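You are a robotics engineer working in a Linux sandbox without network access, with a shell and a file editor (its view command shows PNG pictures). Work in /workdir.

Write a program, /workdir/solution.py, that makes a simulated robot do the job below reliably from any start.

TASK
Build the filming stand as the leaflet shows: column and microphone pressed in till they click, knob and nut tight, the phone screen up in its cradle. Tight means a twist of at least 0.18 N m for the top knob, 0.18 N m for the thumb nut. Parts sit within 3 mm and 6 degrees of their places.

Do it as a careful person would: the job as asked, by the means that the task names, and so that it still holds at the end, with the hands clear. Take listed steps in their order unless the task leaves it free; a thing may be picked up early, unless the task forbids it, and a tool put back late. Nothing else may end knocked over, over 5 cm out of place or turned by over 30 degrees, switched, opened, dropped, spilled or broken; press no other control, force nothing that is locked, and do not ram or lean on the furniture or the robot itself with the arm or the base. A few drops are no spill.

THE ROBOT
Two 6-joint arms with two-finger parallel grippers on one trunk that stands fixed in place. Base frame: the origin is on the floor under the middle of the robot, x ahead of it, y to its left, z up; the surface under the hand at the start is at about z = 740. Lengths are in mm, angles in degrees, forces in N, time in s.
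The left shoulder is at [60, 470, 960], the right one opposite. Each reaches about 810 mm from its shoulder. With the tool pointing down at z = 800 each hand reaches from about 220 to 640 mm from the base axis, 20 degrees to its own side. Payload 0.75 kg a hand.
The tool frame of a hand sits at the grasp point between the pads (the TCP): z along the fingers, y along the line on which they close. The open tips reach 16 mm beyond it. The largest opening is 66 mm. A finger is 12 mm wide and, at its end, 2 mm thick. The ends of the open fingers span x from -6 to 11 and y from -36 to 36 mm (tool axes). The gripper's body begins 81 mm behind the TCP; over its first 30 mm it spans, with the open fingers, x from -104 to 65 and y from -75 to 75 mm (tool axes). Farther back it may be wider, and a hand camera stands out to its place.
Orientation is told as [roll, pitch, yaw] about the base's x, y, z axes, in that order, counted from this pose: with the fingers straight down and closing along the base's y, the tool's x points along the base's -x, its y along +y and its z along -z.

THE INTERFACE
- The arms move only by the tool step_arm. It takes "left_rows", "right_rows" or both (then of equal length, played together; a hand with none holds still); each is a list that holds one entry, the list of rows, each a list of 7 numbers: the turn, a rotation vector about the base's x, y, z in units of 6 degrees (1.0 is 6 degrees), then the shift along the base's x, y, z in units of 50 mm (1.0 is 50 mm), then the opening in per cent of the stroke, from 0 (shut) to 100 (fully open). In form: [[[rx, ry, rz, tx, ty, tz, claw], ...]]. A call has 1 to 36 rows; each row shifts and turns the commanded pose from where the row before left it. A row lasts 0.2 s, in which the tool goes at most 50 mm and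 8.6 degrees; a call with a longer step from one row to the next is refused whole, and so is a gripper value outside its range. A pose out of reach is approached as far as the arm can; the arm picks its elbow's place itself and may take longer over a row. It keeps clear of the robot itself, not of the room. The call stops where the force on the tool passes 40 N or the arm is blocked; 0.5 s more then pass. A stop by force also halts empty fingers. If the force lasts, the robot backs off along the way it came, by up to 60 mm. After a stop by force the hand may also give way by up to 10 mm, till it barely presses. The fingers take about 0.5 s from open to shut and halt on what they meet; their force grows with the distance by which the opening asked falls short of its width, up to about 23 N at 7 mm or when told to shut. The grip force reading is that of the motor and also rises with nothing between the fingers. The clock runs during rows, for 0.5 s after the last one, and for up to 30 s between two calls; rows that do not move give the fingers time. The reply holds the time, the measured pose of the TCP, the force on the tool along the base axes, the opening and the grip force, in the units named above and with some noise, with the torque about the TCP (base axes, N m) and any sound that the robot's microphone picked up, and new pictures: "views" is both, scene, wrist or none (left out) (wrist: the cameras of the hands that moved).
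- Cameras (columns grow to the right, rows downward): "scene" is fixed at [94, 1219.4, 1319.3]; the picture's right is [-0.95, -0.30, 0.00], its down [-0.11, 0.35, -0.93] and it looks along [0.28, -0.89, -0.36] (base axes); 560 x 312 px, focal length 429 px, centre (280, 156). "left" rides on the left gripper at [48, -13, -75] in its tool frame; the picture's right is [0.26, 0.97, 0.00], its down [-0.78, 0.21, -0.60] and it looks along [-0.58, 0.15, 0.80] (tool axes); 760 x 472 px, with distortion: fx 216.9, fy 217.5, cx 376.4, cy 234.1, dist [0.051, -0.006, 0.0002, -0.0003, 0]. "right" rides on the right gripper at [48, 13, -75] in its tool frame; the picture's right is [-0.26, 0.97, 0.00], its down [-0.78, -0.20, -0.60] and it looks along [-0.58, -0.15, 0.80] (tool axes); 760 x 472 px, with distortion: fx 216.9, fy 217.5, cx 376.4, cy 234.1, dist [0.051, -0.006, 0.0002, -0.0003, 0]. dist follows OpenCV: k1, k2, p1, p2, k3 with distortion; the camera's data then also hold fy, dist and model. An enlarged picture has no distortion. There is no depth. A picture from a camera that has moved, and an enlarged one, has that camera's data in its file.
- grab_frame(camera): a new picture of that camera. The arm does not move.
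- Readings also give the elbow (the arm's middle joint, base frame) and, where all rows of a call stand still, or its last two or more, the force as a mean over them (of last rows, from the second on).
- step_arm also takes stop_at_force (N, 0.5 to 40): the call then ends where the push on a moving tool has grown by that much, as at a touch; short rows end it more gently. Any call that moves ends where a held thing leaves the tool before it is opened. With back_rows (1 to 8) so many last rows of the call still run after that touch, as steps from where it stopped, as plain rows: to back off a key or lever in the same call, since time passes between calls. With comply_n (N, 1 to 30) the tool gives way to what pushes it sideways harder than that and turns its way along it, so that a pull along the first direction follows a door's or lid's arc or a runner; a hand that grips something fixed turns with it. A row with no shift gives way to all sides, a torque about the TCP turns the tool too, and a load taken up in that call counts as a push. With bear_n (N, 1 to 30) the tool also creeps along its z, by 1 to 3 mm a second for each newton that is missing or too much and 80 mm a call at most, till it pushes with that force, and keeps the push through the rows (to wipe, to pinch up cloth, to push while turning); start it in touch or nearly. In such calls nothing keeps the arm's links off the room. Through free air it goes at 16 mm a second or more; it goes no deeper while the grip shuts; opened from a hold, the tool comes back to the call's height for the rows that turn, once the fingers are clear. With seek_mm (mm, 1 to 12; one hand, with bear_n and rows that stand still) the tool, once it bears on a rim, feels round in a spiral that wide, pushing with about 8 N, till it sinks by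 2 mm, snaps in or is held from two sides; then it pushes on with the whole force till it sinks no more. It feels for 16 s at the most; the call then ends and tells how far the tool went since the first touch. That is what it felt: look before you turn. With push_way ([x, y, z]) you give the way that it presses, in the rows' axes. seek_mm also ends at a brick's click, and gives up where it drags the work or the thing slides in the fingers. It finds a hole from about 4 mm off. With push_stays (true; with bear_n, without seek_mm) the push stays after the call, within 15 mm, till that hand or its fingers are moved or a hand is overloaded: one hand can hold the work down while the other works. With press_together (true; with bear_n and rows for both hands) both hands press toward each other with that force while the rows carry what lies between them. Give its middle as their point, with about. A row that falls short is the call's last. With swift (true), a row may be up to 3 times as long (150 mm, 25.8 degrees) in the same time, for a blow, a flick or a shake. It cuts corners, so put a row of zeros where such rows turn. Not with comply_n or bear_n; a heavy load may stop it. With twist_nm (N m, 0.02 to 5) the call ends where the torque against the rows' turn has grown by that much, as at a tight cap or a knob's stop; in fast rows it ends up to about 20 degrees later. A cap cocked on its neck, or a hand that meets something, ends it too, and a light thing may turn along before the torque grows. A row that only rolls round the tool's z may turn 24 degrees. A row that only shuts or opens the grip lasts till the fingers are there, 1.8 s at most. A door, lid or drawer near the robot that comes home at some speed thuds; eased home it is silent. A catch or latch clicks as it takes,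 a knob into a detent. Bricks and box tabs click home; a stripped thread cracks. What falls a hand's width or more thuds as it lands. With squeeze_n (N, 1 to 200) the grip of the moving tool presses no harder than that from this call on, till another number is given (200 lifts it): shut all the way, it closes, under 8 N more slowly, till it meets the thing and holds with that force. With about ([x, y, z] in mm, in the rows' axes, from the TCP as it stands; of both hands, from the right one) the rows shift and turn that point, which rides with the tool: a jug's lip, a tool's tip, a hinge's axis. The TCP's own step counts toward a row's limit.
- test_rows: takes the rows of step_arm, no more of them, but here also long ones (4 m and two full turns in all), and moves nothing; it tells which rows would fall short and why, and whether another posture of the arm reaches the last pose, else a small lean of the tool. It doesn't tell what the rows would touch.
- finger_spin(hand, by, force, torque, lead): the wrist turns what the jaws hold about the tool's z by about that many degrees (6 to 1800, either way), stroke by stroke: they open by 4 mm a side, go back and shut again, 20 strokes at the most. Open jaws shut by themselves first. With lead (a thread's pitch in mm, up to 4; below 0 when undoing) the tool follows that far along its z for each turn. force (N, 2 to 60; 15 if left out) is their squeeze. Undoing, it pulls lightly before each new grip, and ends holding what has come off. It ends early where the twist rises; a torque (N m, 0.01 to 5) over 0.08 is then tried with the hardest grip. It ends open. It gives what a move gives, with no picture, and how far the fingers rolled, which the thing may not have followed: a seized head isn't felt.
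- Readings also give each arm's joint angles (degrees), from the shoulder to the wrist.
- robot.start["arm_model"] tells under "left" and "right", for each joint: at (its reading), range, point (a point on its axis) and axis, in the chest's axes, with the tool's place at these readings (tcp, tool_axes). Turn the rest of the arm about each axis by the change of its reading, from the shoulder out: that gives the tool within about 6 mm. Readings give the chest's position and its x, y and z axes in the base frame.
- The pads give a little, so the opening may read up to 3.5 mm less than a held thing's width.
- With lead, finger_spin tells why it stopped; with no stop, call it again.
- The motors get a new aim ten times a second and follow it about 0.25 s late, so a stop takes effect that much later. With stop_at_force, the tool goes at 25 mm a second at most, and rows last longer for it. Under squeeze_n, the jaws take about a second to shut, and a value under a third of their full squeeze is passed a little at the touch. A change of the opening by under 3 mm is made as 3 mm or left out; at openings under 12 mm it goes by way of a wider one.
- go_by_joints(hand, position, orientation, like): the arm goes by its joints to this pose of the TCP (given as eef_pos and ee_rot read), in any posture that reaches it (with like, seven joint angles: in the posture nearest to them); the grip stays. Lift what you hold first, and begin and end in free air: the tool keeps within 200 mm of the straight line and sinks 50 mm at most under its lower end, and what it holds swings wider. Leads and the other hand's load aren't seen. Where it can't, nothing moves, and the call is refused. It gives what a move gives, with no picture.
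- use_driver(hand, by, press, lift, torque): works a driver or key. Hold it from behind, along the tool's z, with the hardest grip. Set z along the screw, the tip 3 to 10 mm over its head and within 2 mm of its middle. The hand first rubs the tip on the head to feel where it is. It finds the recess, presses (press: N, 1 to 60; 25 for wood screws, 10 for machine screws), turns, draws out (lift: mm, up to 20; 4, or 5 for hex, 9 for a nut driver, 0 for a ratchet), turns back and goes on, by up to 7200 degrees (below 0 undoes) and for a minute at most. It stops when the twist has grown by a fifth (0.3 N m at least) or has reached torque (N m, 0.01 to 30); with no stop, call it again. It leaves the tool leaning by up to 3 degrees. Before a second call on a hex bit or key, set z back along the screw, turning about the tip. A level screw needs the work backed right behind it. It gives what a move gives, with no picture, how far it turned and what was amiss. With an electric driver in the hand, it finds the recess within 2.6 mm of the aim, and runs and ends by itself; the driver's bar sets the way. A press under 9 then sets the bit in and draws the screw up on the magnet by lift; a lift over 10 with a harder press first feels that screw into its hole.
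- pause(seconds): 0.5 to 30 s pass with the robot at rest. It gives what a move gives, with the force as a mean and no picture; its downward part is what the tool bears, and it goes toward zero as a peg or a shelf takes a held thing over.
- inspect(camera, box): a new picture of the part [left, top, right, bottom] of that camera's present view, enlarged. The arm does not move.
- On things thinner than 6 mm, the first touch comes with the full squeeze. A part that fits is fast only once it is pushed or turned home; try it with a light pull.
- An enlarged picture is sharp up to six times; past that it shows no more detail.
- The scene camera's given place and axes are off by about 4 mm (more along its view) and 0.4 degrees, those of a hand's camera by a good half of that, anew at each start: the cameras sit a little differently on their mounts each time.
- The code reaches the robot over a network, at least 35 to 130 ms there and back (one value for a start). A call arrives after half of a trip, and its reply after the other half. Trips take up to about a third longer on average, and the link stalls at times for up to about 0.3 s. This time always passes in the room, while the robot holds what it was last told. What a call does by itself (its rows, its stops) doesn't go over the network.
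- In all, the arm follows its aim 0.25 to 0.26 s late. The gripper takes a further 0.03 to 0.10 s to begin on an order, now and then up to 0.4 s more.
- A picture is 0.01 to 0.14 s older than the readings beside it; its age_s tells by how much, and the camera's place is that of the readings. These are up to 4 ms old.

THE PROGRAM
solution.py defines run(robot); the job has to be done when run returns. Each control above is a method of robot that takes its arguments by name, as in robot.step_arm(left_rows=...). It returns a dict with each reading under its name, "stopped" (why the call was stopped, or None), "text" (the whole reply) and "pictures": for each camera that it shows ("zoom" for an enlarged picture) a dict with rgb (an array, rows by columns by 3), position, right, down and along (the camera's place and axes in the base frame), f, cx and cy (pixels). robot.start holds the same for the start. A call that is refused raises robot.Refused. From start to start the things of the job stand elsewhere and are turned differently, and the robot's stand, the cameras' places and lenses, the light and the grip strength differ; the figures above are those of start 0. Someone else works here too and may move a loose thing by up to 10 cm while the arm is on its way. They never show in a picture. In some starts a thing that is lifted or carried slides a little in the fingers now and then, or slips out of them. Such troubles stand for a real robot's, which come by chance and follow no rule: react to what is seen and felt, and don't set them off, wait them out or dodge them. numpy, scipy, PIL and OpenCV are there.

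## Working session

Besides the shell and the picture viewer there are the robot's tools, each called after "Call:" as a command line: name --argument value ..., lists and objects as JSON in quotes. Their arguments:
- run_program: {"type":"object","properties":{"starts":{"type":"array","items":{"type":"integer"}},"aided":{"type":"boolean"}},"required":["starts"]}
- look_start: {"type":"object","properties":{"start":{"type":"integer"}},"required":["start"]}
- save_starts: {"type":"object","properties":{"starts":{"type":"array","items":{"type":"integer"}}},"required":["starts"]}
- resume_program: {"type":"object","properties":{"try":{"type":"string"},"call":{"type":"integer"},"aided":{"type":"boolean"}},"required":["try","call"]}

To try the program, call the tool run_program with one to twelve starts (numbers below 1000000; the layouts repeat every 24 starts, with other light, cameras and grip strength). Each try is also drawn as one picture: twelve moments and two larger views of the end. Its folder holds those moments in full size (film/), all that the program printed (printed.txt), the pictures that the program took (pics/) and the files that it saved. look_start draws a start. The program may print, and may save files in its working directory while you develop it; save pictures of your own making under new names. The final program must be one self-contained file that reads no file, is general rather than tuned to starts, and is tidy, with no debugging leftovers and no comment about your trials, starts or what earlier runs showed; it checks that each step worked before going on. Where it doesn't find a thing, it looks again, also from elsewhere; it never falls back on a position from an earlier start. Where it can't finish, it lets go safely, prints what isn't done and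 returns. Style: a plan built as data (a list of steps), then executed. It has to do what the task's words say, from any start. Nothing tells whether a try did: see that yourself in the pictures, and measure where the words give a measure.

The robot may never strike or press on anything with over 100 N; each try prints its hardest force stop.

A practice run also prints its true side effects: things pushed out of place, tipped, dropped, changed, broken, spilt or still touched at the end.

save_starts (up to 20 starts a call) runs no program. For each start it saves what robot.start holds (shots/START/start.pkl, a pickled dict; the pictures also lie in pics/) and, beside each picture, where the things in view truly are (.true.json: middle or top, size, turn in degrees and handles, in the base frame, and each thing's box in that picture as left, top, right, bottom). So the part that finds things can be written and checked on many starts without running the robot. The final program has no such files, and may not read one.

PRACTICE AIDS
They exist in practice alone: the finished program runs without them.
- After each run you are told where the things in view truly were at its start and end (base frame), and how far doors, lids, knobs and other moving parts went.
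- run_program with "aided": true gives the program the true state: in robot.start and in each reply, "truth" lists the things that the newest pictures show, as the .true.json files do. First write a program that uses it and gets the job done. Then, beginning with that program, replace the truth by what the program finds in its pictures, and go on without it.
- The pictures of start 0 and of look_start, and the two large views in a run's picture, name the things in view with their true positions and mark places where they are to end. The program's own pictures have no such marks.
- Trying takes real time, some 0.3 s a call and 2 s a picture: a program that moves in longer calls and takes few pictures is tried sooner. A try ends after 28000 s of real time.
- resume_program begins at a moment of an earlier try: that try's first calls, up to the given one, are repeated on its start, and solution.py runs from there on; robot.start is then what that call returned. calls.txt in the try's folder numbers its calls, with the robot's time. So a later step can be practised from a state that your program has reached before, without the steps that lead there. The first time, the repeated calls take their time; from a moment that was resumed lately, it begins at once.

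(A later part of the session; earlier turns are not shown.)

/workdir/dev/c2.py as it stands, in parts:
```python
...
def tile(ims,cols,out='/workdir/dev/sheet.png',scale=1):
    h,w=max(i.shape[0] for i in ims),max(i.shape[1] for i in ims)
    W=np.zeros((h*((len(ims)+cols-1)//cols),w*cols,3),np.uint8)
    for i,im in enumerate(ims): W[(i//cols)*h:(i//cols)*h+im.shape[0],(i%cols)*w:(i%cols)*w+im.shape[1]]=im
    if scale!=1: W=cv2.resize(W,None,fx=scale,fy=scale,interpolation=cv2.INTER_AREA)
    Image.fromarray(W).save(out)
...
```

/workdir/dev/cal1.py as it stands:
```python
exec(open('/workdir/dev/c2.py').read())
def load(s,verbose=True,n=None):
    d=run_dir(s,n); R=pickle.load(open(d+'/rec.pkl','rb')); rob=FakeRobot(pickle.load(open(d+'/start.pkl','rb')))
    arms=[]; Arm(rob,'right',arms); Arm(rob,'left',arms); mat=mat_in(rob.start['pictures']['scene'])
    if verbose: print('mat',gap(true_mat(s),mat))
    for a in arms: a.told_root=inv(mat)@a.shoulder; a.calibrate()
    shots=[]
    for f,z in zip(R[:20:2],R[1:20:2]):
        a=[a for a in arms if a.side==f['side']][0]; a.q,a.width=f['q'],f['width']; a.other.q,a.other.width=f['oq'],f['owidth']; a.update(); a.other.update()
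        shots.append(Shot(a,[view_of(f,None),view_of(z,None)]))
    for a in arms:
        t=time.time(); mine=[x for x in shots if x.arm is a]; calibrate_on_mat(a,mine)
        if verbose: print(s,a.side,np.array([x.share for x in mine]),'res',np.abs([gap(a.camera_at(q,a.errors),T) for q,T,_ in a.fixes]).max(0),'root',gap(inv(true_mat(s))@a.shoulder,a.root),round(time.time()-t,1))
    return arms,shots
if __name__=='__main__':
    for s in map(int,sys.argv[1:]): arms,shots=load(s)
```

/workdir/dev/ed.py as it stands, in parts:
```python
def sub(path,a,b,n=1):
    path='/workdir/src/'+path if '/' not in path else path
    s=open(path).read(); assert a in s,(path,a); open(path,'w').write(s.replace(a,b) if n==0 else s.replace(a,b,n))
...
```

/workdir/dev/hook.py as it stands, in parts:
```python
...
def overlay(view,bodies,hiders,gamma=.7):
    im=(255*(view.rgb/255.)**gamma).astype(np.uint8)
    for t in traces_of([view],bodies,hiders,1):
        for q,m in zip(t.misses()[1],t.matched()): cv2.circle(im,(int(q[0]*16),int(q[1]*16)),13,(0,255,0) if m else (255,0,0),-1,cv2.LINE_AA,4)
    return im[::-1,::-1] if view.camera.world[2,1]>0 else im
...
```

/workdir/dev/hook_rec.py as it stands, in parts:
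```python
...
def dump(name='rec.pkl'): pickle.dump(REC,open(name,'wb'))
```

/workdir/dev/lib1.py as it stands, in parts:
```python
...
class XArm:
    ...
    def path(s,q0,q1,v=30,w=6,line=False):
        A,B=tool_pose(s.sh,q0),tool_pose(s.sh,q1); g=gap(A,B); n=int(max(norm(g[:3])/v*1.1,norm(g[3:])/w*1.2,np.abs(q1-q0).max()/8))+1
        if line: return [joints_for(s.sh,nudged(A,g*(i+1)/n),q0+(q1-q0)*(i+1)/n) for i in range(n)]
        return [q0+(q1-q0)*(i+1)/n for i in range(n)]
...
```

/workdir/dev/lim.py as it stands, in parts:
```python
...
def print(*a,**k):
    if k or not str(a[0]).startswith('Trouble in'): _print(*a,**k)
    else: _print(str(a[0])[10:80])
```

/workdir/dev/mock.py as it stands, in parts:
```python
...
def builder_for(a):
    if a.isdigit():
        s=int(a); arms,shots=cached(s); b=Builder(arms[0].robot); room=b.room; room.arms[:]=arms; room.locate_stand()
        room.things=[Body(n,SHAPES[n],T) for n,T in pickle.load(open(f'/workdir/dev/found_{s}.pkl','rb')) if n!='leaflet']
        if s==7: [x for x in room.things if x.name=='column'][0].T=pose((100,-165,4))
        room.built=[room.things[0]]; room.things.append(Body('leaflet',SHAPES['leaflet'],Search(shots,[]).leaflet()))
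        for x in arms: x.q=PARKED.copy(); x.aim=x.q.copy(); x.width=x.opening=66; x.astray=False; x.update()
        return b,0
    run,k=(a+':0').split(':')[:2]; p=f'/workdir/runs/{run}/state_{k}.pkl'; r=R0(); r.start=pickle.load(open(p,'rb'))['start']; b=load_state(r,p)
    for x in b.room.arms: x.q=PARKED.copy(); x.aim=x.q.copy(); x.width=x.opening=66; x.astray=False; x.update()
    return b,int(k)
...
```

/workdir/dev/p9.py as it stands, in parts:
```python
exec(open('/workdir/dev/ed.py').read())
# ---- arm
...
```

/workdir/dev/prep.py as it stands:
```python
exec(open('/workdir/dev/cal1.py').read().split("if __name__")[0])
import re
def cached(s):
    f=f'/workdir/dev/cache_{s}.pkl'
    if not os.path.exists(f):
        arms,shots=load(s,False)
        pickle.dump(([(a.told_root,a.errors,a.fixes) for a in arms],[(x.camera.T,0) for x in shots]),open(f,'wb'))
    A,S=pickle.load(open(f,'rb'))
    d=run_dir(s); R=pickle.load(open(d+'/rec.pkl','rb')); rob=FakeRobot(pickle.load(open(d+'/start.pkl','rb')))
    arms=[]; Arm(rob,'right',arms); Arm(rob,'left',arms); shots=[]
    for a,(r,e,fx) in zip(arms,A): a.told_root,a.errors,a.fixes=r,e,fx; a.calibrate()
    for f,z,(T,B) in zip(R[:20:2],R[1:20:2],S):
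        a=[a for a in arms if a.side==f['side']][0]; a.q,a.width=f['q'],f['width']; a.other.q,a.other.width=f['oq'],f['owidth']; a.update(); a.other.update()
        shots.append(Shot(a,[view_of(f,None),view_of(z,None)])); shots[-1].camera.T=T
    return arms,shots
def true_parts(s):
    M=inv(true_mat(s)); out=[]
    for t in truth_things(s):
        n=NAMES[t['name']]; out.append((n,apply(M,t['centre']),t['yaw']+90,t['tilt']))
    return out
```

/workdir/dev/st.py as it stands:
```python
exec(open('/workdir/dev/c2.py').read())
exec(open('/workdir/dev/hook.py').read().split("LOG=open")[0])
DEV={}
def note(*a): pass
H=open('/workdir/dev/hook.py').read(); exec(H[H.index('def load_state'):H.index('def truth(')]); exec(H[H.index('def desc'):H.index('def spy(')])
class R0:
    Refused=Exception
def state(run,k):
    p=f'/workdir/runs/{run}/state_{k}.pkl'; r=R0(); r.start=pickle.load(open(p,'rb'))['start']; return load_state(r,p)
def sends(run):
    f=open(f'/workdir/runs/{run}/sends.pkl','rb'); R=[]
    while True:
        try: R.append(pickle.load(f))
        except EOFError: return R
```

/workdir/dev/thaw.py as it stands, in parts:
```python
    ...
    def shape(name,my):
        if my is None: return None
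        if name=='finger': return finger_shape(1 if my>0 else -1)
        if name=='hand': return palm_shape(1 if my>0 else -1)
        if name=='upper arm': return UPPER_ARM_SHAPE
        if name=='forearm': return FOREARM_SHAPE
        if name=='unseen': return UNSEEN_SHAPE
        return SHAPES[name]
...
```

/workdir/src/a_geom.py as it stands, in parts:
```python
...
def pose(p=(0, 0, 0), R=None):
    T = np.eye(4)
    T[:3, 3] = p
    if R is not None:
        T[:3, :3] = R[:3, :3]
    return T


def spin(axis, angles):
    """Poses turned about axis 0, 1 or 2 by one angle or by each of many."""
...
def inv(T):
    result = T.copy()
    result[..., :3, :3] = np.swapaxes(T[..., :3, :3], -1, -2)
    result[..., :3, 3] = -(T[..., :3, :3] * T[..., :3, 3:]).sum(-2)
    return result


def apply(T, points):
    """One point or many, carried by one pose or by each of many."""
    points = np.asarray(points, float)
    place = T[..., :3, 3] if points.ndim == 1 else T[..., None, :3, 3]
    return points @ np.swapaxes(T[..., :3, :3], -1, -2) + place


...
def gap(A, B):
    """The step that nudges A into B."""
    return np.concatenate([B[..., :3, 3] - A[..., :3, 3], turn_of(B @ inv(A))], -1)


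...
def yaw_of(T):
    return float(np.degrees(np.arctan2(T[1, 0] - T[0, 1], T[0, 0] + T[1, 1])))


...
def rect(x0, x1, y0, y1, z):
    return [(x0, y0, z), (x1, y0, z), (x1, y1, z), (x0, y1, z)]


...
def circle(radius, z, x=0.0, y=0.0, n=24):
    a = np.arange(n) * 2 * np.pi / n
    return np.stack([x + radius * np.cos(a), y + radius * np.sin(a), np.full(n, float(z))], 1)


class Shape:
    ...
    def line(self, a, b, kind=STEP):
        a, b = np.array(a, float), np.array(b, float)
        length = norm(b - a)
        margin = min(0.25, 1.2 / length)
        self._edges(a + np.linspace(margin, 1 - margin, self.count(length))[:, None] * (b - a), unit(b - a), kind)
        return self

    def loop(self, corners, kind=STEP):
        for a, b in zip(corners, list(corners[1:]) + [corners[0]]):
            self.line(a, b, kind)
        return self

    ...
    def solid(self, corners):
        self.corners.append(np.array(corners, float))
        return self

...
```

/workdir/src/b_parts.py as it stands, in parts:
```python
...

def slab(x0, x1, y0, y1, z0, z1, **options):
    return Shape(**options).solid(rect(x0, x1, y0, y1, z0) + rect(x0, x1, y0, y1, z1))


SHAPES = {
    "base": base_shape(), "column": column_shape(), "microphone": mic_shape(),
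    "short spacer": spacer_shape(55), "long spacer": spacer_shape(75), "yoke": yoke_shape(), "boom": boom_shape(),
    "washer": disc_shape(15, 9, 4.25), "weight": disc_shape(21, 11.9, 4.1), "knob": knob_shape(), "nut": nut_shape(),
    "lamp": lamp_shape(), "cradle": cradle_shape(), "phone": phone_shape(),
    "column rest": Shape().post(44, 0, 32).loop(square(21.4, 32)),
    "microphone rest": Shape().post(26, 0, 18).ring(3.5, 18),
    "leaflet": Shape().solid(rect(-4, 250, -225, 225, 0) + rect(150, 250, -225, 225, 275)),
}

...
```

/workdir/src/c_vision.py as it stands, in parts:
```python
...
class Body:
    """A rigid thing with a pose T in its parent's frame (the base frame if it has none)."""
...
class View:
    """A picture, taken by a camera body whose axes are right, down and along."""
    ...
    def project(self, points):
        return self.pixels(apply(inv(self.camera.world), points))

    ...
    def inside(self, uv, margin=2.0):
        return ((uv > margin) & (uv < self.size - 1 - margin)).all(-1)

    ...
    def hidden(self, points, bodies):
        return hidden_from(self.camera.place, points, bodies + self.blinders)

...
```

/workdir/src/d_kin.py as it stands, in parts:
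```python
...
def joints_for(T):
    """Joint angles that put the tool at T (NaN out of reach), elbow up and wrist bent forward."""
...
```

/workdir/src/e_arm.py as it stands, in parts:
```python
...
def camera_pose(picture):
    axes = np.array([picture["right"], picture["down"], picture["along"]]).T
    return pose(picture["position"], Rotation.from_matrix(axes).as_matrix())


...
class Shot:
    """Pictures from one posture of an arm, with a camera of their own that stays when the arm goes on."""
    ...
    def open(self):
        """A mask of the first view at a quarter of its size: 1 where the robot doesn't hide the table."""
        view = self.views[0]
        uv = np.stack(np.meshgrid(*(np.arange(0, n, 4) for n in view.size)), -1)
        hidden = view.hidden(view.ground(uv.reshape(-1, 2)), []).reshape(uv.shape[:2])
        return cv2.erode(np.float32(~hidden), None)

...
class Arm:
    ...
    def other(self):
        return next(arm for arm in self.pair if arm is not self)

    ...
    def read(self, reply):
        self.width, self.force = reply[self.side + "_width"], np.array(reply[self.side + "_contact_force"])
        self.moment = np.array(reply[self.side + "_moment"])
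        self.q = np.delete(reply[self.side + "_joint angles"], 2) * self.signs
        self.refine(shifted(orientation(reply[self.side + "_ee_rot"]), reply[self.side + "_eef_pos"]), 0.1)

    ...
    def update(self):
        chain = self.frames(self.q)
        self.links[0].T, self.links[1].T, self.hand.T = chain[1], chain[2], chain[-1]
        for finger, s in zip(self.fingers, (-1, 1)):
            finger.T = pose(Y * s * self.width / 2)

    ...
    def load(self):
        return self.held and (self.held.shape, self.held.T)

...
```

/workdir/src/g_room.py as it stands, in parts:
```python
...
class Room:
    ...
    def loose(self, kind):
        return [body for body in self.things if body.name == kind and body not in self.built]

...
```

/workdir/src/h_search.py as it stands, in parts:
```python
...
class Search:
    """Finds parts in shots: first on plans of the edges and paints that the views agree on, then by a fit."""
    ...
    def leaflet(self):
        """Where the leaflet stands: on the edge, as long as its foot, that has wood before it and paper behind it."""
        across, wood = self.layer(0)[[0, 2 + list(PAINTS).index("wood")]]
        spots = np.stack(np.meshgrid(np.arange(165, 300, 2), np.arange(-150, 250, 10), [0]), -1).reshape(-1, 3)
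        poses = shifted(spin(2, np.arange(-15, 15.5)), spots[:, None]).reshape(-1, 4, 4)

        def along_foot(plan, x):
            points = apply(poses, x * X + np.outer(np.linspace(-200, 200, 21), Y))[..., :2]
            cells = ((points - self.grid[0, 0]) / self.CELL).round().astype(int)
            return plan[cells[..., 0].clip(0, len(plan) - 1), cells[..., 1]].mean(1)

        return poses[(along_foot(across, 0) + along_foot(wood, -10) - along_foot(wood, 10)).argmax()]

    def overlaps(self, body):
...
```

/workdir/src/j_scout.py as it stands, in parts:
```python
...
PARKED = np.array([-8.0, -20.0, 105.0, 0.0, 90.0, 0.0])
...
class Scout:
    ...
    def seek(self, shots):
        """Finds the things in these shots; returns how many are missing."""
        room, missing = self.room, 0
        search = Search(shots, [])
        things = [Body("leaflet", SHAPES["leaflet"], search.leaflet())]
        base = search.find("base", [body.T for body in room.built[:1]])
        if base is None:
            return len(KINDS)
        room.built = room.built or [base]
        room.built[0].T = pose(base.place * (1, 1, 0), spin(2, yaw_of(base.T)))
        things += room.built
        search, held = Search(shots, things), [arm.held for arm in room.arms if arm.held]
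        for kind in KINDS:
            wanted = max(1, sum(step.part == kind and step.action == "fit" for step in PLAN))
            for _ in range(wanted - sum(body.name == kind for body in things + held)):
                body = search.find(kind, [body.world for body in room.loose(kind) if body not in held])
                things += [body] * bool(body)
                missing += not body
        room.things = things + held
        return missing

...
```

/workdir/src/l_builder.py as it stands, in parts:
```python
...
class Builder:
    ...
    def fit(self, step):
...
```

```bash
cd /workdir && cat src/a_geom.py; cat dev/hook.py dev/lim.py
```

```text
import re
from contextlib import suppress
from copy import copy
from dataclasses import dataclass
from functools import cache, cached_property, lru_cache

import cv2
import numpy as np
from scipy.optimize import minimize
from scipy.spatial import ConvexHull, cKDTree
from scipy.spatial.transform import Rotation

# ---------------------------------------------------------------------------
# Poses: 4x4 matrices, millimetres and degrees
# ---------------------------------------------------------------------------
X, Y, Z = np.eye(3)
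DOWN = np.diag([-1.0, 1.0, -1.0, 1.0])


def unit(v):
    return np.asarray(v, float) / (np.linalg.norm(v, axis=-1, keepdims=True) + 1e-12)


def norm(v):
    return float(np.linalg.norm(v))


def turn(vector):
    """Rotation matrix of a rotation vector in degrees."""
    return cv2.Rodrigues(np.radians(np.asarray(vector, float)))[0]


def turn_of(T):
    return np.degrees(Rotation.from_matrix(T[..., :3, :3]).as_rotvec())


def pose(p=(0, 0, 0), R=None):
    T = np.eye(4)
    T[:3, 3] = p
    if R is not None:
        T[:3, :3] = R[:3, :3]
    return T


def spin(axis, angles):
    """Poses turned about axis 0, 1 or 2 by one angle or by each of many."""
    i, j = (axis + 1) % 3, (axis + 2) % 3
    T = np.zeros(np.shape(angles) + (4, 4))
    T[..., axis, axis] = T[..., 3, 3] = 1
    T[..., i, i] = T[..., j, j] = np.cos(np.radians(angles))
    T[..., j, i] = np.sin(np.radians(angles))
    T[..., i, j] = -T[..., j, i]
    return T


def inv(T):
    result = T.copy()
    result[..., :3, :3] = np.swapaxes(T[..., :3, :3], -1, -2)
    result[..., :3, 3] = -(T[..., :3, :3] * T[..., :3, 3:]).sum(-2)
    return result


def apply(T, points):
    """One point or many, carried by one pose or by each of many."""
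    points = np.asarray(points, float)
    place = T[..., :3, 3] if points.ndim == 1 else T[..., None, :3, 3]
    return points @ np.swapaxes(T[..., :3, :3], -1, -2) + place


def shifted(T, by):
    result = T + np.zeros(np.shape(by)[:-1] + (4, 4))
    result[..., :3, 3] += by
    return result


def nudged(T, step):
    """T shifted by step[:3] and turned about its own origin by step[3:] (outer axes)."""
    return pose(T[:3, 3] + step[:3], turn(step[3:]) @ T[:3, :3])


def gap(A, B):
    """The step that nudges A into B."""
    return np.concatenate([B[..., :3, 3] - A[..., :3, 3], turn_of(B @ inv(A))], -1)


def between(A, B, count):
    """So many poses on the straight way from A to B, both included."""
    return np.array([nudged(A, step) for step in np.linspace(0, gap(A, B), count)])


def yaw_of(T):
    return float(np.degrees(np.arctan2(T[1, 0] - T[0, 1], T[0, 0] + T[1, 1])))


def tilt_of(T):
    return float(np.degrees(np.arccos(np.clip(T[2, 2], -1, 1))))


def wrap(angle, period=360.0):
    return (angle + period / 2) % period - period / 2


def aimed(azimuth, tilt):
    """The tool leaning from straight down toward an azimuth, its camera underneath."""
    return spin(2, azimuth) @ spin(1, -np.asarray(tilt, float)) @ DOWN


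# ---------------------------------------------------------------------------
# Shapes: convex solids (for hiding and collision) and the edges a camera sees
# ---------------------------------------------------------------------------
STEP, LINE = 0, 1


def rect(x0, x1, y0, y1, z):
    return [(x0, y0, z), (x1, y0, z), (x1, y1, z), (x0, y1, z)]


def square(width, z, x=0.0, y=0.0):
    return rect(x - width / 2, x + width / 2, y - width / 2, y + width / 2, z)


def circle(radius, z, x=0.0, y=0.0, n=24):
    a = np.arange(n) * 2 * np.pi / n
    return np.stack([x + radius * np.cos(a), y + radius * np.sin(a), np.full(n, float(z))], 1)


class Shape:
    def __init__(self, spacing=1.0, halo=-0.35, berth=0.0):
        """spacing: of its edge points; halo: how much more than itself it hides; berth: the room it is given."""
        self.spacing, self.halo, self.berth = spacing, halo, berth
        self.corners, self.limbs, self.bends = [], [], []
        self.points, self.tangents, self.kinds = np.zeros((0, 3)), np.zeros((0, 3)), np.zeros(0, int)

    def count(self, length):
        return max(2, int(length / self.spacing))

    def _edges(self, points, tangents, kind):
        self.points = np.vstack([self.points, points])
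        self.tangents = np.vstack([self.tangents, np.broadcast_to(tangents, points.shape)])
        self.kinds = np.append(self.kinds, np.full(len(points), kind))

    def line(self, a, b, kind=STEP):
        a, b = np.array(a, float), np.array(b, float)
        length = norm(b - a)
        margin = min(0.25, 1.2 / length)
        self._edges(a + np.linspace(margin, 1 - margin, self.count(length))[:, None] * (b - a), unit(b - a), kind)
        return self

    def loop(self, corners, kind=STEP):
        for a, b in zip(corners, list(corners[1:]) + [corners[0]]):
            self.line(a, b, kind)
        return self

    def ring(self, radius, z, x=0.0, y=0.0):
        rim = circle(1, 0, n=max(20, self.count(6.3 * radius)))
        self._edges(rim * radius + (x, y, z), np.cross(Z, rim), STEP)
        return self

    def solid(self, corners):
        self.corners.append(np.array(corners, float))
        return self

    def prism(self, bottom, top, foot=True):
        self.solid(list(bottom) + list(top)).loop(top)
        for a, b in zip(bottom, top):
            self.line(a, b)
        return self.loop(bottom) if foot else self

    def box(self, x0, x1, y0, y1, z0, z1, foot=True):
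        return self.prism(rect(x0, x1, y0, y1, z0), rect(x0, x1, y0, y1, z1), foot)

    def post(self, width, z0, z1, x=0.0, y=0.0, foot=True):
        return self.prism(square(width, z0, x, y), square(width, z1, x, y), foot)

    def lathe(self, profile, rings=(), x=0.0, y=0.0):
        """A convex turned body; profile holds (radius, z), rings the entries that are sharp edges."""
        self.solid(np.vstack([circle(r, z, x, y, 12) for r, z in profile]))
        self.limbs += [(x, y, *a, *b) for a, b in zip(profile, profile[1:]) if abs(b[1] - a[1]) > 0.3]
        normals = [(0, -1), *(np.diff(profile, axis=0)[:, ::-1] * (1, -1)), (0, 1)]
        for i, (r, z) in enumerate(profile):
            if i in rings:
                self.ring(r, z, x, y)
            elif i:
                rim = circle(1, 0, n=self.count(6.3 * r))
                self.bends.append((rim * r + (x, y, z), rim, *(rim * out + up * Z for out, up in normals[i:i + 2])))
        return self

    def rod(self, radius, z0, z1, x=0.0, y=0.0, rings=(0, 1)):
        return self.lathe([(radius, z0), (radius, z1)], rings, x, y)

    @cached_property
    def planes(self):
        """For each solid: its faces (n, d with n.x + d < 0 inside), its middle and its half size."""
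        result = []
        for corners in self.corners:
            low, high = corners.min(0), corners.max(0)
            box = np.hstack([np.vstack([np.eye(3), -np.eye(3)]), np.concatenate([-high, low])[:, None]])
            faces = np.unique(np.round(np.vstack([ConvexHull(corners).equations, box]), 4) + 0.0, axis=0)
            result.append((faces, (low + high) / 2, (high - low) / 2))
        return result

    @cached_property
    def hull(self):
        corners = np.vstack(self.corners)
        return corners[ConvexHull(corners).vertices]

    @cached_property
    def middle(self):
        return (self.hull.min(0) + self.hull.max(0)) / 2

    @cached_property
    def radius(self):
        return np.linalg.norm(self.hull - self.middle, axis=1).max()

    @cached_property
    def skin(self):
        """Points all over the surface, the corners and edges first."""
        spacing, edges, faces = np.clip(self.radius / 10, 3.5, 25), [], []
        for corners in self.corners:
            for a, b, c in corners[ConvexHull(corners).simplices]:
                n = int(2 * max(norm(a - b), norm(b - c), norm(c - a)) / spacing) + 1
                i, j = np.nonzero(np.add.outer(np.arange(n + 1), np.arange(n + 1)) <= n)
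                points = (np.outer(i, a) + np.outer(j, b) + np.outer(n - i - j, c)) / n
                edges.append(points[i * j * (n - i - j) == 0])
                faces.append(points)
        points = np.vstack(self.corners + edges + faces)
        tree, covered, kept = cKDTree(points), np.zeros(len(points), bool), []
        for i in range(len(points)):
            if not covered[i]:
                kept.append(i)
                covered[tree.query_ball_point(points[i], 0.9 * spacing)] = True
        return np.vstack([points[kept], self.hull])

    def outline(self, eye):
        """Edge points, tangents and kinds for an eye at this place in the shape's own frame."""
        points, tangents, kinds = [self.points], [self.tangents], [self.kinds]
        for rim, outward, below, above in self.bends:
            grazed = ((eye - rim) * below).sum(1) * ((eye - rim) * above).sum(1) < 0
            points.append(rim[grazed])
            tangents.append(np.cross(Z, outward[grazed]))
            kinds.append(np.full(grazed.sum(), STEP))
        for x, y, r0, z0, r1, z1 in self.limbs:
            slope = (r1 - r0) / (z1 - z0)
            cosine = (r0 + slope * (eye[2] - z0)) / (np.hypot(eye[0] - x, eye[1] - y) + 1e-9)
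            if abs(cosine) >= 1:
                continue
            share = np.linspace(0.12, 0.88, self.count(1.5 * np.hypot(r1 - r0, z1 - z0)))[:, None]
            for side in (-1, 1):
                a = np.arctan2(eye[1] - y, eye[0] - x) + side * np.arccos(cosine)
                p0, p1 = (np.array([x + r * np.cos(a), y + r * np.sin(a), z]) for r, z in ((r0, z0), (r1, z1)))
                points.append(p0 + share * (p1 - p0))
                tangents.append(np.tile(unit(p1 - p0), (len(share), 1)))
                kinds.append(np.full(len(share), STEP))
        return np.vstack(points), np.vstack(tangents), np.concatenate(kinds)

    def hides(self, points, eye, grow):
        """Which of the points (own frame) lie behind or in a solid that is grown by so much."""
        hidden = np.zeros(len(points), bool)
        ray = eye - points
        square_length = (ray ** 2).sum(1)
        for faces, middle, half in self.planes:
            along = np.clip(((middle - points) * ray).sum(1) / square_length, 0, 1)
            miss = ((points + along[:, None] * ray - middle) ** 2).sum(1)
            near = np.flatnonzero((miss < (norm(half) + max(grow, 0)) ** 2) & ~hidden)
            if len(near):
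                height = points[near] @ faces[:, :3].T + faces[:, 3] - grow
                rate = ray[near] @ faces[:, :3].T + 1e-9
                cross = -height / rate
                enter = np.where(rate < 0, cross, 0).max(1)
                leave = np.where(rate > 0, cross, 1).min(1)
                hidden[near] = np.maximum(enter, 0) < np.minimum(leave, 1)
        return hidden

    def distance(self, points, cap):
        """About how far each point (own frame) lies outside the solids, cap at the most."""
        result = np.full(points.shape[:-1], float(cap))
        for faces, middle, half in self.planes:
            offset = np.abs(points - middle) - half
            near = (offset[..., 0] < cap) & (offset[..., 1] < cap) & (offset[..., 2] < cap)
            if near.any():
                result[near] = np.minimum(result[near], (faces[:, :3] @ points[near].T + faces[:, 3:]).max(0))
        return result


def clearance(movers, obstacles, cap):
    """How near shapes come to the obstacles (cap at the most); movers holds each shape with its many poses."""
    result = np.full(len(movers[0][1]), float(cap))
    middles = np.array([apply(poses, shape.middle) for shape, poses in movers])
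    sizes = np.array([shape.radius + shape.berth for shape, _ in movers])[:, None]
    for body in obstacles:
        back, other = inv(body.world), body.shape
        bounds = other.distance(apply(back, middles), 400) - sizes - other.berth
        for (shape, poses), bound in zip(movers, bounds):
            near, berth = bound < result, shape.berth + other.berth
            if near.any():
                if shape.radius < other.radius:
                    distance = other.distance(apply(back @ poses[near], shape.skin), cap + berth)
                else:
                    distance = shape.distance(apply(inv(back @ poses[near]), other.skin), cap + berth)
                result[near] = np.minimum(result[near], distance.min(1) - berth)
    return result

# ---- dev hooks
import pickle,time,traceback,os
from PIL import Image
np.set_printoptions(precision=2,suppress=True,linewidth=200)
LOG=open('log.txt','w',buffering=1); DEV=dict(calls=0,t=0,n=0,t0=time.time(),fits=[],views=[])
def note(*a):
    print('%4d %5.0f'%(DEV['calls'],DEV['t']),*['%.2f'%x if isinstance(x,(float,np.floating)) else x for x in a],file=LOG)
class Spy:
    def __init__(s,r): s._r=r; s.start=r.start; s.Refused=r.Refused
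    def __getattr__(s,n):
        def f(**k):
            DEV['calls']+=1; r=getattr(s._r,n)(**k); DEV['t']=r.get('time_s',DEV['t']); DEV['r']=r
            if n not in('inspect','grab_frame'):
                import re
                t=[l for l in re.sub(r"(left|right) joints allow a turn about the tool's z of: \[.*?\]|stops so far: \d+, the hardest at \d+ N","",r['text']).split('\n') if l.strip() and not l.startswith(('left_','right_','chest','time_s'))]
                if t: note('  >',*t)
            return r
        return f
def overlay(view,bodies,hiders,gamma=.7):
    im=(255*(view.rgb/255.)**gamma).astype(np.uint8)
    for t in traces_of([view],bodies,hiders,1):
        for q,m in zip(t.misses()[1],t.matched()): cv2.circle(im,(int(q[0]*16),int(q[1]*16)),13,(0,255,0) if m else (255,0,0),-1,cv2.LINE_AA,4)
    return im[::-1,::-1] if view.camera.world[2,1]>0 else im
def freeze(views,bodies,free,hiders,radii,priors):
    ids={}
    def enc(b):
        if b is None: return None
        if id(b) not in ids:
            ids[id(b)]=[len(ids),None]; ids[id(b)][1]=(b.name,b.T.copy(),enc(b.parent),None if b.shape is None else float(b.shape.hull[:,1].mean()) if b.shape.corners else 0)
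        return ids[id(b)][0]
    d=dict(views=[(cv2.imencode('.png',v.rgb)[1],v.f,v.centre,v.k,enc(v.camera),[enc(b) for b in v.blinders]) for v in views],bodies=[enc(b) for b in bodies],free={enc(b):s for b,s in free.items()},hiders=[enc(b) for b in hiders],radii=radii,priors={enc(b):T for b,T in (priors or {}).items()})
    d['nodes']=dict(ids.values()); return d
_fit=fit
def record(who,frozen,views,bodies,hiders,before,r):
    DEV['n']+=1; os.makedirs('fits',exist_ok=True); pickle.dump(frozen,open('fits/%03d.pkl'%DEV['n'],'wb'))
    note('fit%03d'%DEV['n'],who,' '.join('%s %.2f/%d'%(b.name[:6],*s) for b,s in r.items() if s[1] or len(r)<2),'|',' '.join('%s%s'%(b.name[:6],gap(T,b.T).round(1)) for b,T in before.items() if np.abs(gap(T,b.T)).max()>.6))
    if views:
        ims=[overlay(v,bodies,hiders) for v in views]; h=min(i.shape[0] for i in ims)
        Image.fromarray(np.hstack([i[:h] for i in ims])).save('fits/%03d.jpg'%DEV['n'],quality=85)
def fit(views,bodies,free,hiders,radii=(4,2,1),priors=None):
    import sys
    who=sys._getframe(1).f_code.co_name; DEV['tries']=DEV.get('tries',0)+1
    if who in('rate','calibrate_on_mat','match'): return _fit(views,bodies,free,hiders,radii,priors)
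    before={b:b.T for b in free}; frozen=freeze(views,bodies,free,hiders,radii,priors)
    r=_fit(views,bodies,free,hiders,radii,priors); record(who,frozen,views,bodies,hiders,before,r)
    return r
_match=Scout.match
def match(s,views,part,doubt,starts):
    import sys
    before={part:part.T}; frozen=freeze(views,[part],{part:doubt},s.room.things,(5,3,1.5,1),None); DEV['tries']=0
    found=_match(s,views,part,doubt,starts)
    record('%s x%d %s'%(sys._getframe(1).f_code.co_name,DEV['tries'],'' if found else 'LOST'),frozen,views,[part],s.room.things,before,_fit(views,[part],{},s.room.things,(1,)))
    return found
Scout.match=match
def desc(h):
    T=h.arm.frames(h.postures[0])[-1]; return '%s%.0f%s%s az%.0f c%.0f'%(h.arm.side[0],180-tilt_of(T),'u' if T[2,0]<0 else '^','d' if h.drop else '',np.degrees(np.arctan2(T[1,2],T[0,2])),h.cost)
def spy(cls,name,show):
    f=getattr(cls,name)
    def g(*a,**k):
        r=f(*a,**k); note(name,*show(r,*a,**k)); return r
    setattr(cls,name,g)
spy(Builder,'choose',lambda r,s,step,*a,**k:('=====',step.part,r[0].place.round(),desc(r[1][0]),'|',desc(r[1][1]),apply(r[1][0].grasp,PINCH).round(),r[2]))
spy(Arm,'grip',lambda r,s,o:(o,s.width))
spy(Scout,'survey',lambda r,s:[a.errors.round(1) for a in s.room.arms])
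spy(Scout,'seek',lambda r,s,shots:['stock_up',r,' '.join('%s%s'%(b.name[:5],b.place.round().astype(int)) for b in s.room.things)])
_init=Trouble.__init__
def _tinit(s,*a): _init(s,*a); note('TROUBLE',*a)
Trouble.__init__=_tinit
_run=run
def run(robot):
    try: _run(Spy(robot))
    except Exception: traceback.print_exc(file=LOG); print(traceback.format_exc()[-300:])
    note('real',time.time()-DEV['t0'],'cpu',time.process_time())

def save_state(b,name):
    B=b.room.things; ix=lambda x: None if x is None else B.index(x) if x in B else -1-[a.hand for a in b.room.arms].index(x)
    pickle.dump(dict(start=DEV['start'],calls=DEV['calls'],arms=[{k:getattr(a,k) for k in('told_root','errors','fixes','trim','aim','opening')}|dict(held=ix(a.held),lagstate=(a.lag.terms,a.lag.doubt)) for a in b.room.arms],
        things=[(x.name,x.T,ix(x.parent)) for x in B],built=[ix(x) for x in b.room.built],seats={ix(x):T for x,T in b.scout.seats.items()},foreseen=b.foreseen,clicks=sum(a.clicks for a in b.room.arms)-b.clicks),open(name,'wb'))
def load_state(robot,path):
    d=pickle.load(open(path,'rb')); now=robot.start; robot.start=DEV['start']=d['start']; b=Builder(robot); DEV['calls']=d['calls']
    B=b.room.things=[Body(n,SHAPES[n],T) for n,T,_ in d['things']]; ob=lambda i: None if i is None else B[i] if i>=0 else b.room.arms[-1-i].hand
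    for x,(_,_,p) in zip(B,d['things']): x.parent=ob(p)
    b.room.built=[B[i] for i in d['built']]; b.scout.seats={B[i]:T for i,T in d['seats'].items()}
    for a,s in zip(b.room.arms,d['arms']):
        a.__dict__.update({k:v for k,v in s.items() if k!='lag'}); a.lag.terms,a.lag.doubt=s.get('lagstate',(a.lag.terms,a.lag.doubt)); a.held=ob(s['held']); a.calibrate(); a.trim=s['trim']; a.read(now)
    b.placed=dict(zip([s for s in PLAN if s.action=='fit'],b.room.built[1:])); b.foreseen=d.get('foreseen',True); b.clicks=-d.get('clicks',0)
    if 'foreseen' not in d:
        B.append(Body('leaflet',SHAPES['leaflet'],pose((181,110,0))))
        for s,x in b.placed.items(): x.T=b.scout.seats[x]=pose(s.seat)
    b.room.locate_stand(); return b
def truth(arm,names=('top knob','stand base','thumb nut')):
    DEV['k']=DEV.get('k',0)+1
    if not DEV['start'].get('truth') or DEV['k']%3: return ''
    T=arm.robot.grab_frame(camera=arm.side).get('truth') or []
    T=T['things'] if isinstance(T,dict) else T
    return [(t['name'][:9],t['centre'],t['yaw'],t['tilt']) for t in T if t['name'] in names]
SENDS=open('sends.pkl','wb')
_send=Arm.send
def _logged_send(s,aims,*a,**k):
    import sys
    f=sys._getframe(1); names=[]
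    while f and len(names)<4: names.append(f.f_code.co_name); f=f.f_back
    rec=dict(side=s.side,aim0=s.aim.copy(),q0=s.q.copy(),aims=np.array(aims),held=s.held and s.held.name,who=names,tag=DEV.get('tag'),lag=s.lag.terms.copy())
    try: _send(s,aims,*a,**k)
    finally:
        pickle.dump(rec|dict(q=s.q.copy(),aim=s.aim.copy(),force=s.force,moment=DEV['r'][s.side+'_moment'],call=DEV['calls'],t=DEV['t']),SENDS); SENDS.flush()
Arm.send=_logged_send
_seek=Scout.seek
def seek(s,shots):
    import fcntl,gc,resource
    with open('/tmp/seek%d.lock'%(os.getpid()%2),'a') as f:
        fcntl.flock(f,fcntl.LOCK_EX); r=_seek(s,shots); View.level.cache_clear(); gc.collect()
    note('rss',resource.getrusage(0).ru_maxrss//1024); return r
Scout.seek=seek
def log_truth(robot,k):
    if DEV['start'].get('truth'): pickle.dump([robot.grab_frame(camera=c).get('truth') for c in ('scene','right','left')[:1+2*(k==19)]],open('truth_%d.pkl'%k,'wb'))
def _run(robot):
    DEV['start']=dict(robot.start)
    if RESUME: builder=load_state(robot,'/workdir/runs/%s/state_%d.pkl'%RESUME)
    else: builder=Builder(robot); builder.scout.survey()
    try:
        for k in range(RESUME[1] if RESUME else 0,LIMIT):
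            save_state(builder,'state_%d.pkl'%k); note('STATE',k,'real',int(time.time()-DEV['t0']))
            if k not in SKIP: builder.carry_out(PLAN[k])
            if k in(1,8,10,15,16): log_truth(robot,k)
        save_state(builder,'state_%d.pkl'%LIMIT); note('STATE',LIMIT)
    except Trouble as e: print('GAVE UP',e); builder.retire(); return
    if LIMIT==len(PLAN): builder.retire(); print('DONE'); log_truth(robot,19)
_print=print
def print(*a,**k):
    if k or not str(a[0]).startswith('Trouble in'): _print(*a,**k)
    else: _print(str(a[0])[10:80])
```

```bash
cd /workdir && cat > dev/x24.py <<'E'
# rectified views of the leaflet's board
exec(open('/workdir/dev/prep.py').read())
ims=[]
for s in (0,4,7,13):
    arms,shots=cached(s); T=Search(shots,[]).leaflet(); print(s,T[:3,3],yaw_of(T))
    board=Body('b',Shape(2).loop([(0,-210,-6),(0,210,-6),(130,210,250),(130,-210,250)]),T)
    sc=[]
    for sh in shots:
        v=sh.views[0]; P=apply(T,board.shape.points); ok=v.inside(v.project(P))&~v.hidden(P,[]); sc.append(ok.mean())
    for i in np.argsort(sc)[::-1][:2]:
        v=shots[i].views[0]; im=v.rgb.copy()
        for q in v.project(apply(T,board.shape.points))[::3]: cv2.circle(im,(int(q[0]),int(q[1])),1,(255,0,0),-1)
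        ims.append(im[::-1,::-1])
tile(ims,2,scale=.9)
E
python3 dev/x24.py
```

```text
0 [181. 110.   0.] -1.0
4 [213. -10.   0.] -1.0
7 [ 173. -110.    0.] -1.0
13 [193.  60.   0.] -6.000000000000001
```

View /workdir/dev/sheet.png

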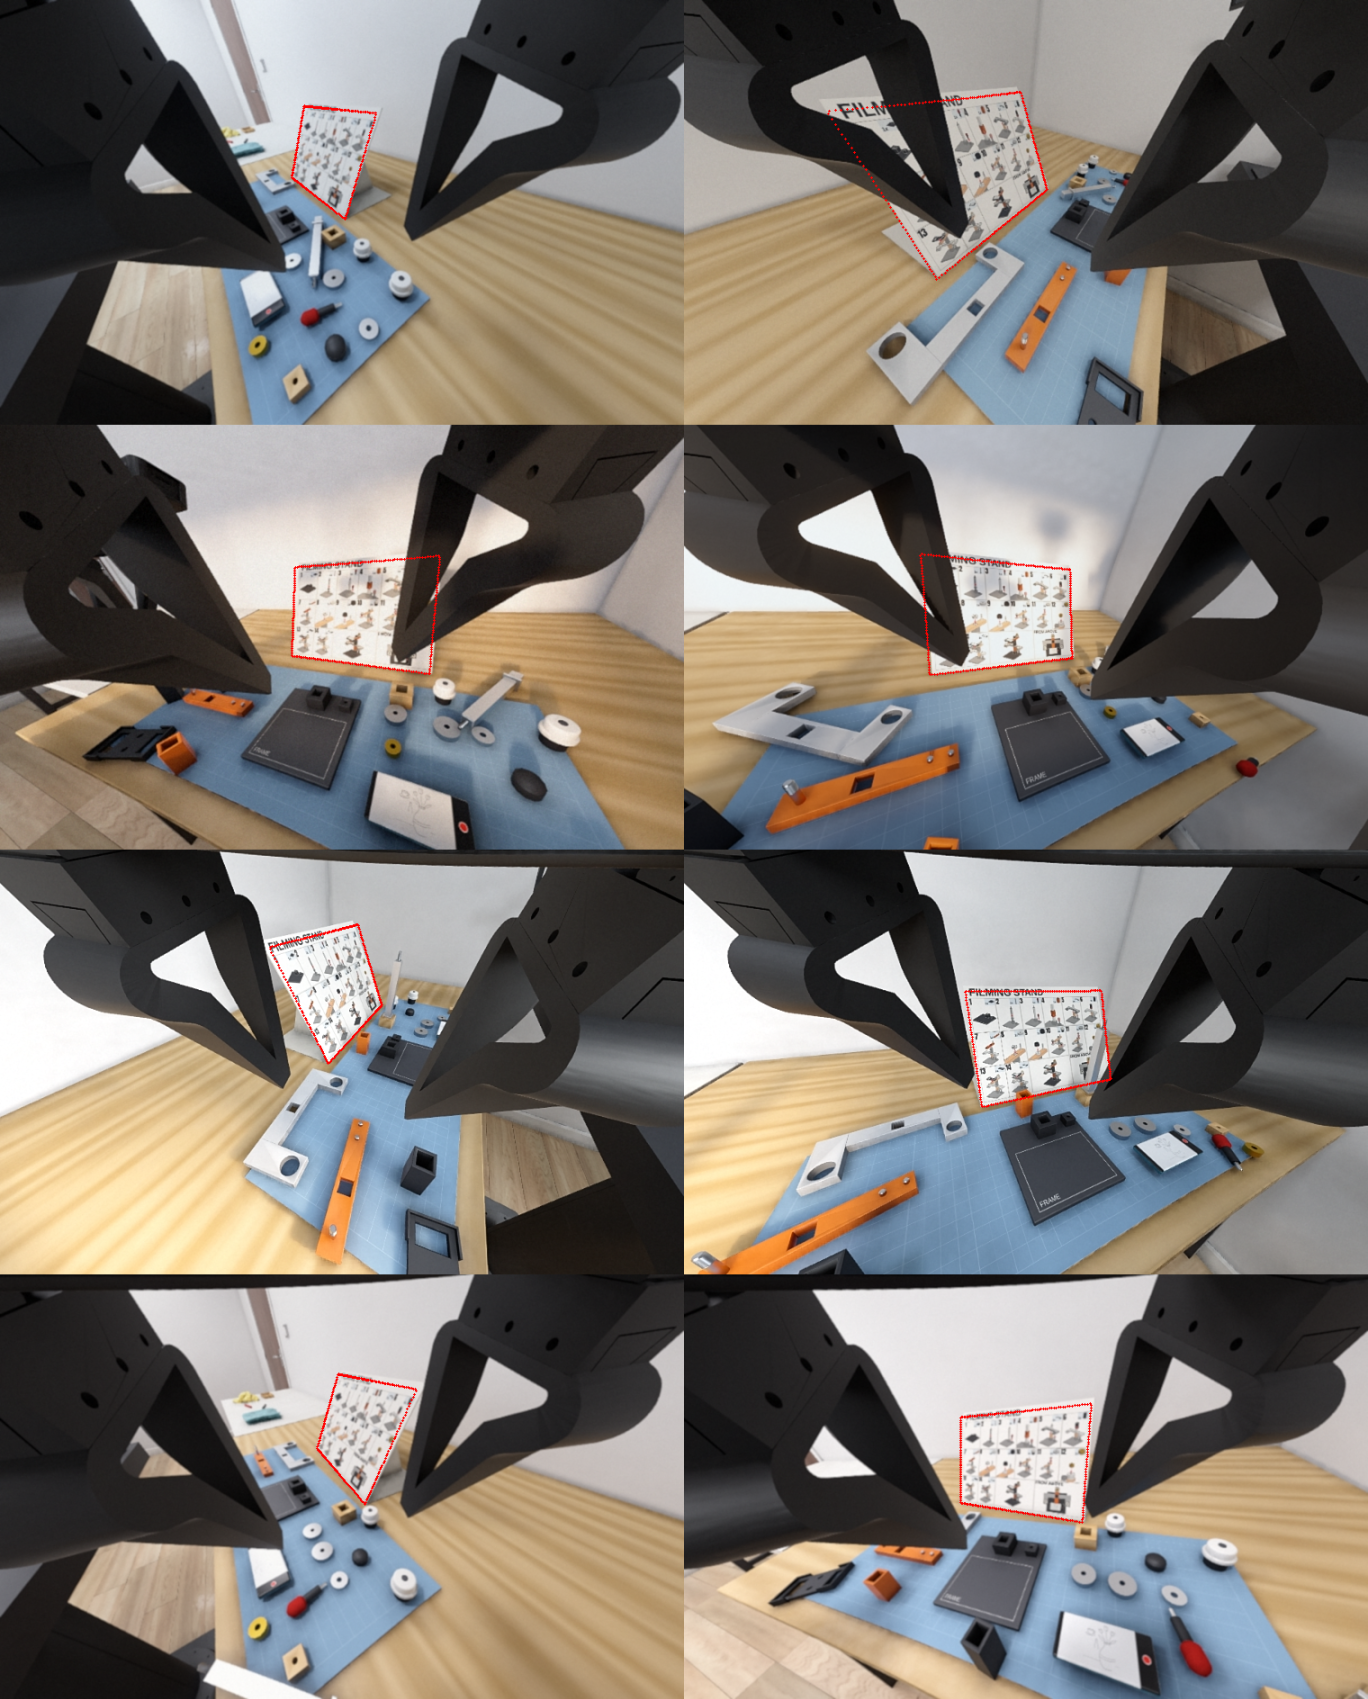

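```bash
cd /workdir && cat > dev/x24.py <<'E'
exec(open('/workdir/dev/prep.py').read())
ims=[]
for s in (0,1,4,5,7,8,9,13):
    arms,shots=cached(s); T=Search(shots,[]).leaflet(); print(s,T[:3,3],yaw_of(T))
    views=[sh.views[0] for sh in shots]
    hid=[Body(n,SHAPES[n],P) for n,P in pickle.load(open(f'/workdir/dev/found_{s}.pkl','rb')) if n!='leaflet']
    root=Body('r',None,T@pose((0,0,-4),spin(1,25)))
    sides=[Body('s',Shape(3).line((0,y,0),(0,y,297)),np.eye(4),root) for y in (-210,210)]
    ends=[Body('e',Shape(3).line((0,-210,z),(0,210,z)),np.eye(4),root) for z in (0,297)]
    e=1e-3
    r=fit(views,sides+ends,{root:(8,10,3,e,3,2)},hid,(14,8,4,2))
    r=fit(views,sides+ends,{root:(8,10,3,e,3,2),sides[0]:(e,5,e,e,e,e),ends[1]:(e,e,5,e,e,e)},hid,(8,4,2))
    print('   ',gap(T,root.T),'side',sides[0].T[:3,3],'top',ends[1].T[:3,3],[round(x[0],2) for x in r.values()])
E
python3 dev/x24.py
```

```text
0 [181. 110.   0.] -1.0
    [-2.48 -2.38 -2.44  0.53 29.85 -0.44] side [ 0.   -1.44  0.  ] top [ 0.   -0.   -2.42] [0.94, 0.9, 0.97, 0.4]
1 [229. 100.   0.] 2.0
    [-0.55  1.21 -4.19 -0.91 28.9   0.18] side [-0.   -0.78 -0.  ] top [ 0.   -0.   -2.84] [0.84, 0.57, 0.82, 0.42]
4 [213. -10.   0.] -1.0
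    [-1.86 -5.03 -4.02  0.49 29.1  -0.23] side [-0.   -0.91  0.  ] top [ 0.    0.   -2.36] [0.91, 0.7, 0.97, 0.51]
5 [251.  40.   0.] -11.0
    [-1.52 -1.96 -5.27  4.87 29.48 -0.61] side [ 0.   -0.87 -0.  ] top [-0.   -0.    2.14] [0.77, 0.35, 0.82, 0.38]
7 [ 173. -110.    0.] -1.0
    [-1.71  3.   -3.83  0.41 29.41  0.11] side [-0.   -1.38  0.  ] top [-0.   -0.   -1.98] [0.87, 0.71, 0.9, 0.49]
8 [205. -40.   0.] -4.0
    [-3.13 -3.2  -2.49  1.82 29.25 -0.39] side [ 0.   -0.84  0.  ] top [-0.   -0.    2.97] [0.94, 0.85, 0.96, 0.83]
9 [223. -50.   0.] 0.0
    [-2.96 -2.08 -2.42  0.07 29.52 -0.31] side [-0.  -0.9  0. ] top [0.   0.   3.67] [0.99, 0.88, 0.98, 0.9]
13 [193.  60.   0.] -6.000000000000001
    [-1.58 -4.08 -4.26  2.58 29.65  0.07] side [ 0.   -2.41 -0.  ] top [-0.    0.   -0.62] [0.9, 0.32, 0.81, 0.36]
```

```bash
cd /workdir && cp -r src old/src_ctx9 && python3 - <<'E'
exec(open('/workdir/dev/ed.py').read())
sub('b_parts','''def slab(x0''','''def leaflet_shape():
    board = [(0, -211, -4), (0, 211, -4), (148.5, 211, 253), (148.5, -211, 253)]
    return Shape(3.0, berth=2).solid(board + [(250, y, z) for _, y, z in board]).loop(board)


def slab(x0''')
sub('b_parts','''    "leaflet": Shape().solid(rect(-4, 250, -225, 225, 0) + rect(150, 250, -225, 225, 275)),
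''','''    "leaflet": leaflet_shape(),
''')
sub('h_search','''"""Where the leaflet stands: on the edge, as long as its foot, that has wood before it and paper behind it."""''','''"""The leaflet. It stands on the edge, as long as its foot, that has wood before it and paper behind it."""''')
sub('h_search','''        return poses[(along_foot(across, 0) + along_foot(wood, -10) - along_foot(wood, 10)).argmax()]
''','''        scores = along_foot(across, 0) + along_foot(wood, -10) - along_foot(wood, 10)
        body = Body("leaflet", SHAPES["leaflet"], poses[scores.argmax()])
        fit([shot.views[0] for shot in self.shots], [body], {body: (4, 8, 0.1, 0.1, 0.3, 1)}, [], (12, 6, 3, 2))
        return body
''')
sub('j_scout','''[Body("leaflet", SHAPES["leaflet"], search.leaflet())]''','''[search.leaflet()]''')
E
cat dev/ed.py
sed -i "s/Body('leaflet',SHAPES\['leaflet'\],Search(shots,\[\]).leaflet())/Search(shots,[]).leaflet()/" dev/mock.py
cat > dev/x24.py <<'E'
# refit the leaflet in the saved states of a run, from its survey pictures
import sys,os; sys.path.insert(0,'dev')
from st import *
def survey_shots(run,b,n=10):
    shots=[]; d=f'/workdir/runs/{run}/pics/'; files=sorted(glob.glob(d+'*.json'))[3:]
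    def view(f): 
        m=json.load(open(f)); m['rgb']=np.array(Image.open(f[:-4]+'png').convert('RGB')); return m
    for f,z in list(zip(files[::2],files[1::2]))[:n]:
        a=[a for a in b.room.arms if a.side in f][0]; m=view(f)
        a.q=joints_for(inv(a.shoulder)@camera_pose(m)@inv(a.told_mount)); a.other.q=PARKED.copy(); a.width=66; a.trim=np.eye(4); a.update(); a.other.update()
        if np.isfinite(a.q).all(): shots.append(Shot(a,[View(m,None),View(view(z),None)]))
    return shots
if __name__=='__main__':
  ims=[]
  for run in sys.argv[1:]:
    b=state(run,0); shots=survey_shots(run,b); old=[x for x in b.room.things if x.name=='leaflet'][0]
    new=Search(shots,[]).leaflet(); print(run,len(shots),old.T[:3,3],'%.1f'%yaw_of(old.T),gap(old.T,new.T),fit([s.views[0] for s in shots],[new],{},[],(2,))[new],np.sqrt(np.diag(new.doubt)))
    for p in glob.glob(f'/workdir/runs/{run}/state_*.pkl'):
        d=pickle.load(open(p,'rb')); d['things']=[(n,new.T if n=='leaflet' else T,k) for n,T,k in d['things']]; pickle.dump(d,open(p,'wb'))
    if run.endswith('t12'): tile([overlay(s.views[0],[new]+b.room.loose('microphone'),[]) for s in shots[:4]],2)
E
cat runs/032_start12/pics/007_right.json | tr -d ' \n' | cut -c1-600; echo; python3 dev/x24.py $(cd runs; ls -d 031_* 032_*)
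```

```text
def sub(path,a,b,n=1):
    path='/workdir/src/'+path if '/' not in path else path
    s=open(path).read(); assert a in s,(path,a); open(path,'w').write(s.replace(a,b) if n==0 else s.replace(a,b,n))
def cut(path,a,b,new):
    path='/workdir/src/'+path if '/' not in path else path
    s=open(path).read(); i=s.index(a); j=s.index(b,i+1) if b else len(s); open(path,'w').write(s[:i]+new+s[j:])
{"position":[370.6,-475.5,1084.0],"right":[-0.8658,0.4954,0.0709],"down":[0.36,0.5183,0.7757],"along":[0.3475,0.6972,-0.627],"f":216.9,"cx":376.4,"cy":234.1,"fy":217.5,"dist":[0.051,-0.006,0.0002,-0.0003,0],"model":"radial","age_s":0.027}
Traceback (most recent call last):
  File "<stdin>", line 2, in <module>
  File "<string>", line 3, in sub
FileNotFoundError: [Errno 2] No such file or directory: '/workdir/src/b_parts'
Traceback (most recent call last):
  File "/workdir/dev/x24.py", line 17, in <module>
    new=Search(shots,[]).leaflet(); print(run,len(shots),old.T[:3,3],'%.1f'%yaw_of(old.T),gap(old.T,new.T),fit([s.views[0] for s in shots],[new],{},[],(2,))[new],np.sqrt(np.diag(new.doubt)))
                                                                                                           ~~~^^^^^^^^^^^^^^^^^^^^^^^^^^^^^^^^^^^^^^^^^^^^^^
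  File "/workdir/src/c_vision.py", line 193, in fit
    traces = traces_of(views, bodies, hiders, radius)
  File "/workdir/src/c_vision.py", line 174, in traces_of
    points, tangents, kinds = view.edges(body, hiders)
                              ~~~~~~~~~~^^^^^^^^^^^^^^
  File "/workdir/src/c_vision.py", line 84, in edges
    T = body.world
        ^^^^^^^^^^
AttributeError: 'numpy.ndarray' object has no attribute 'world'
```

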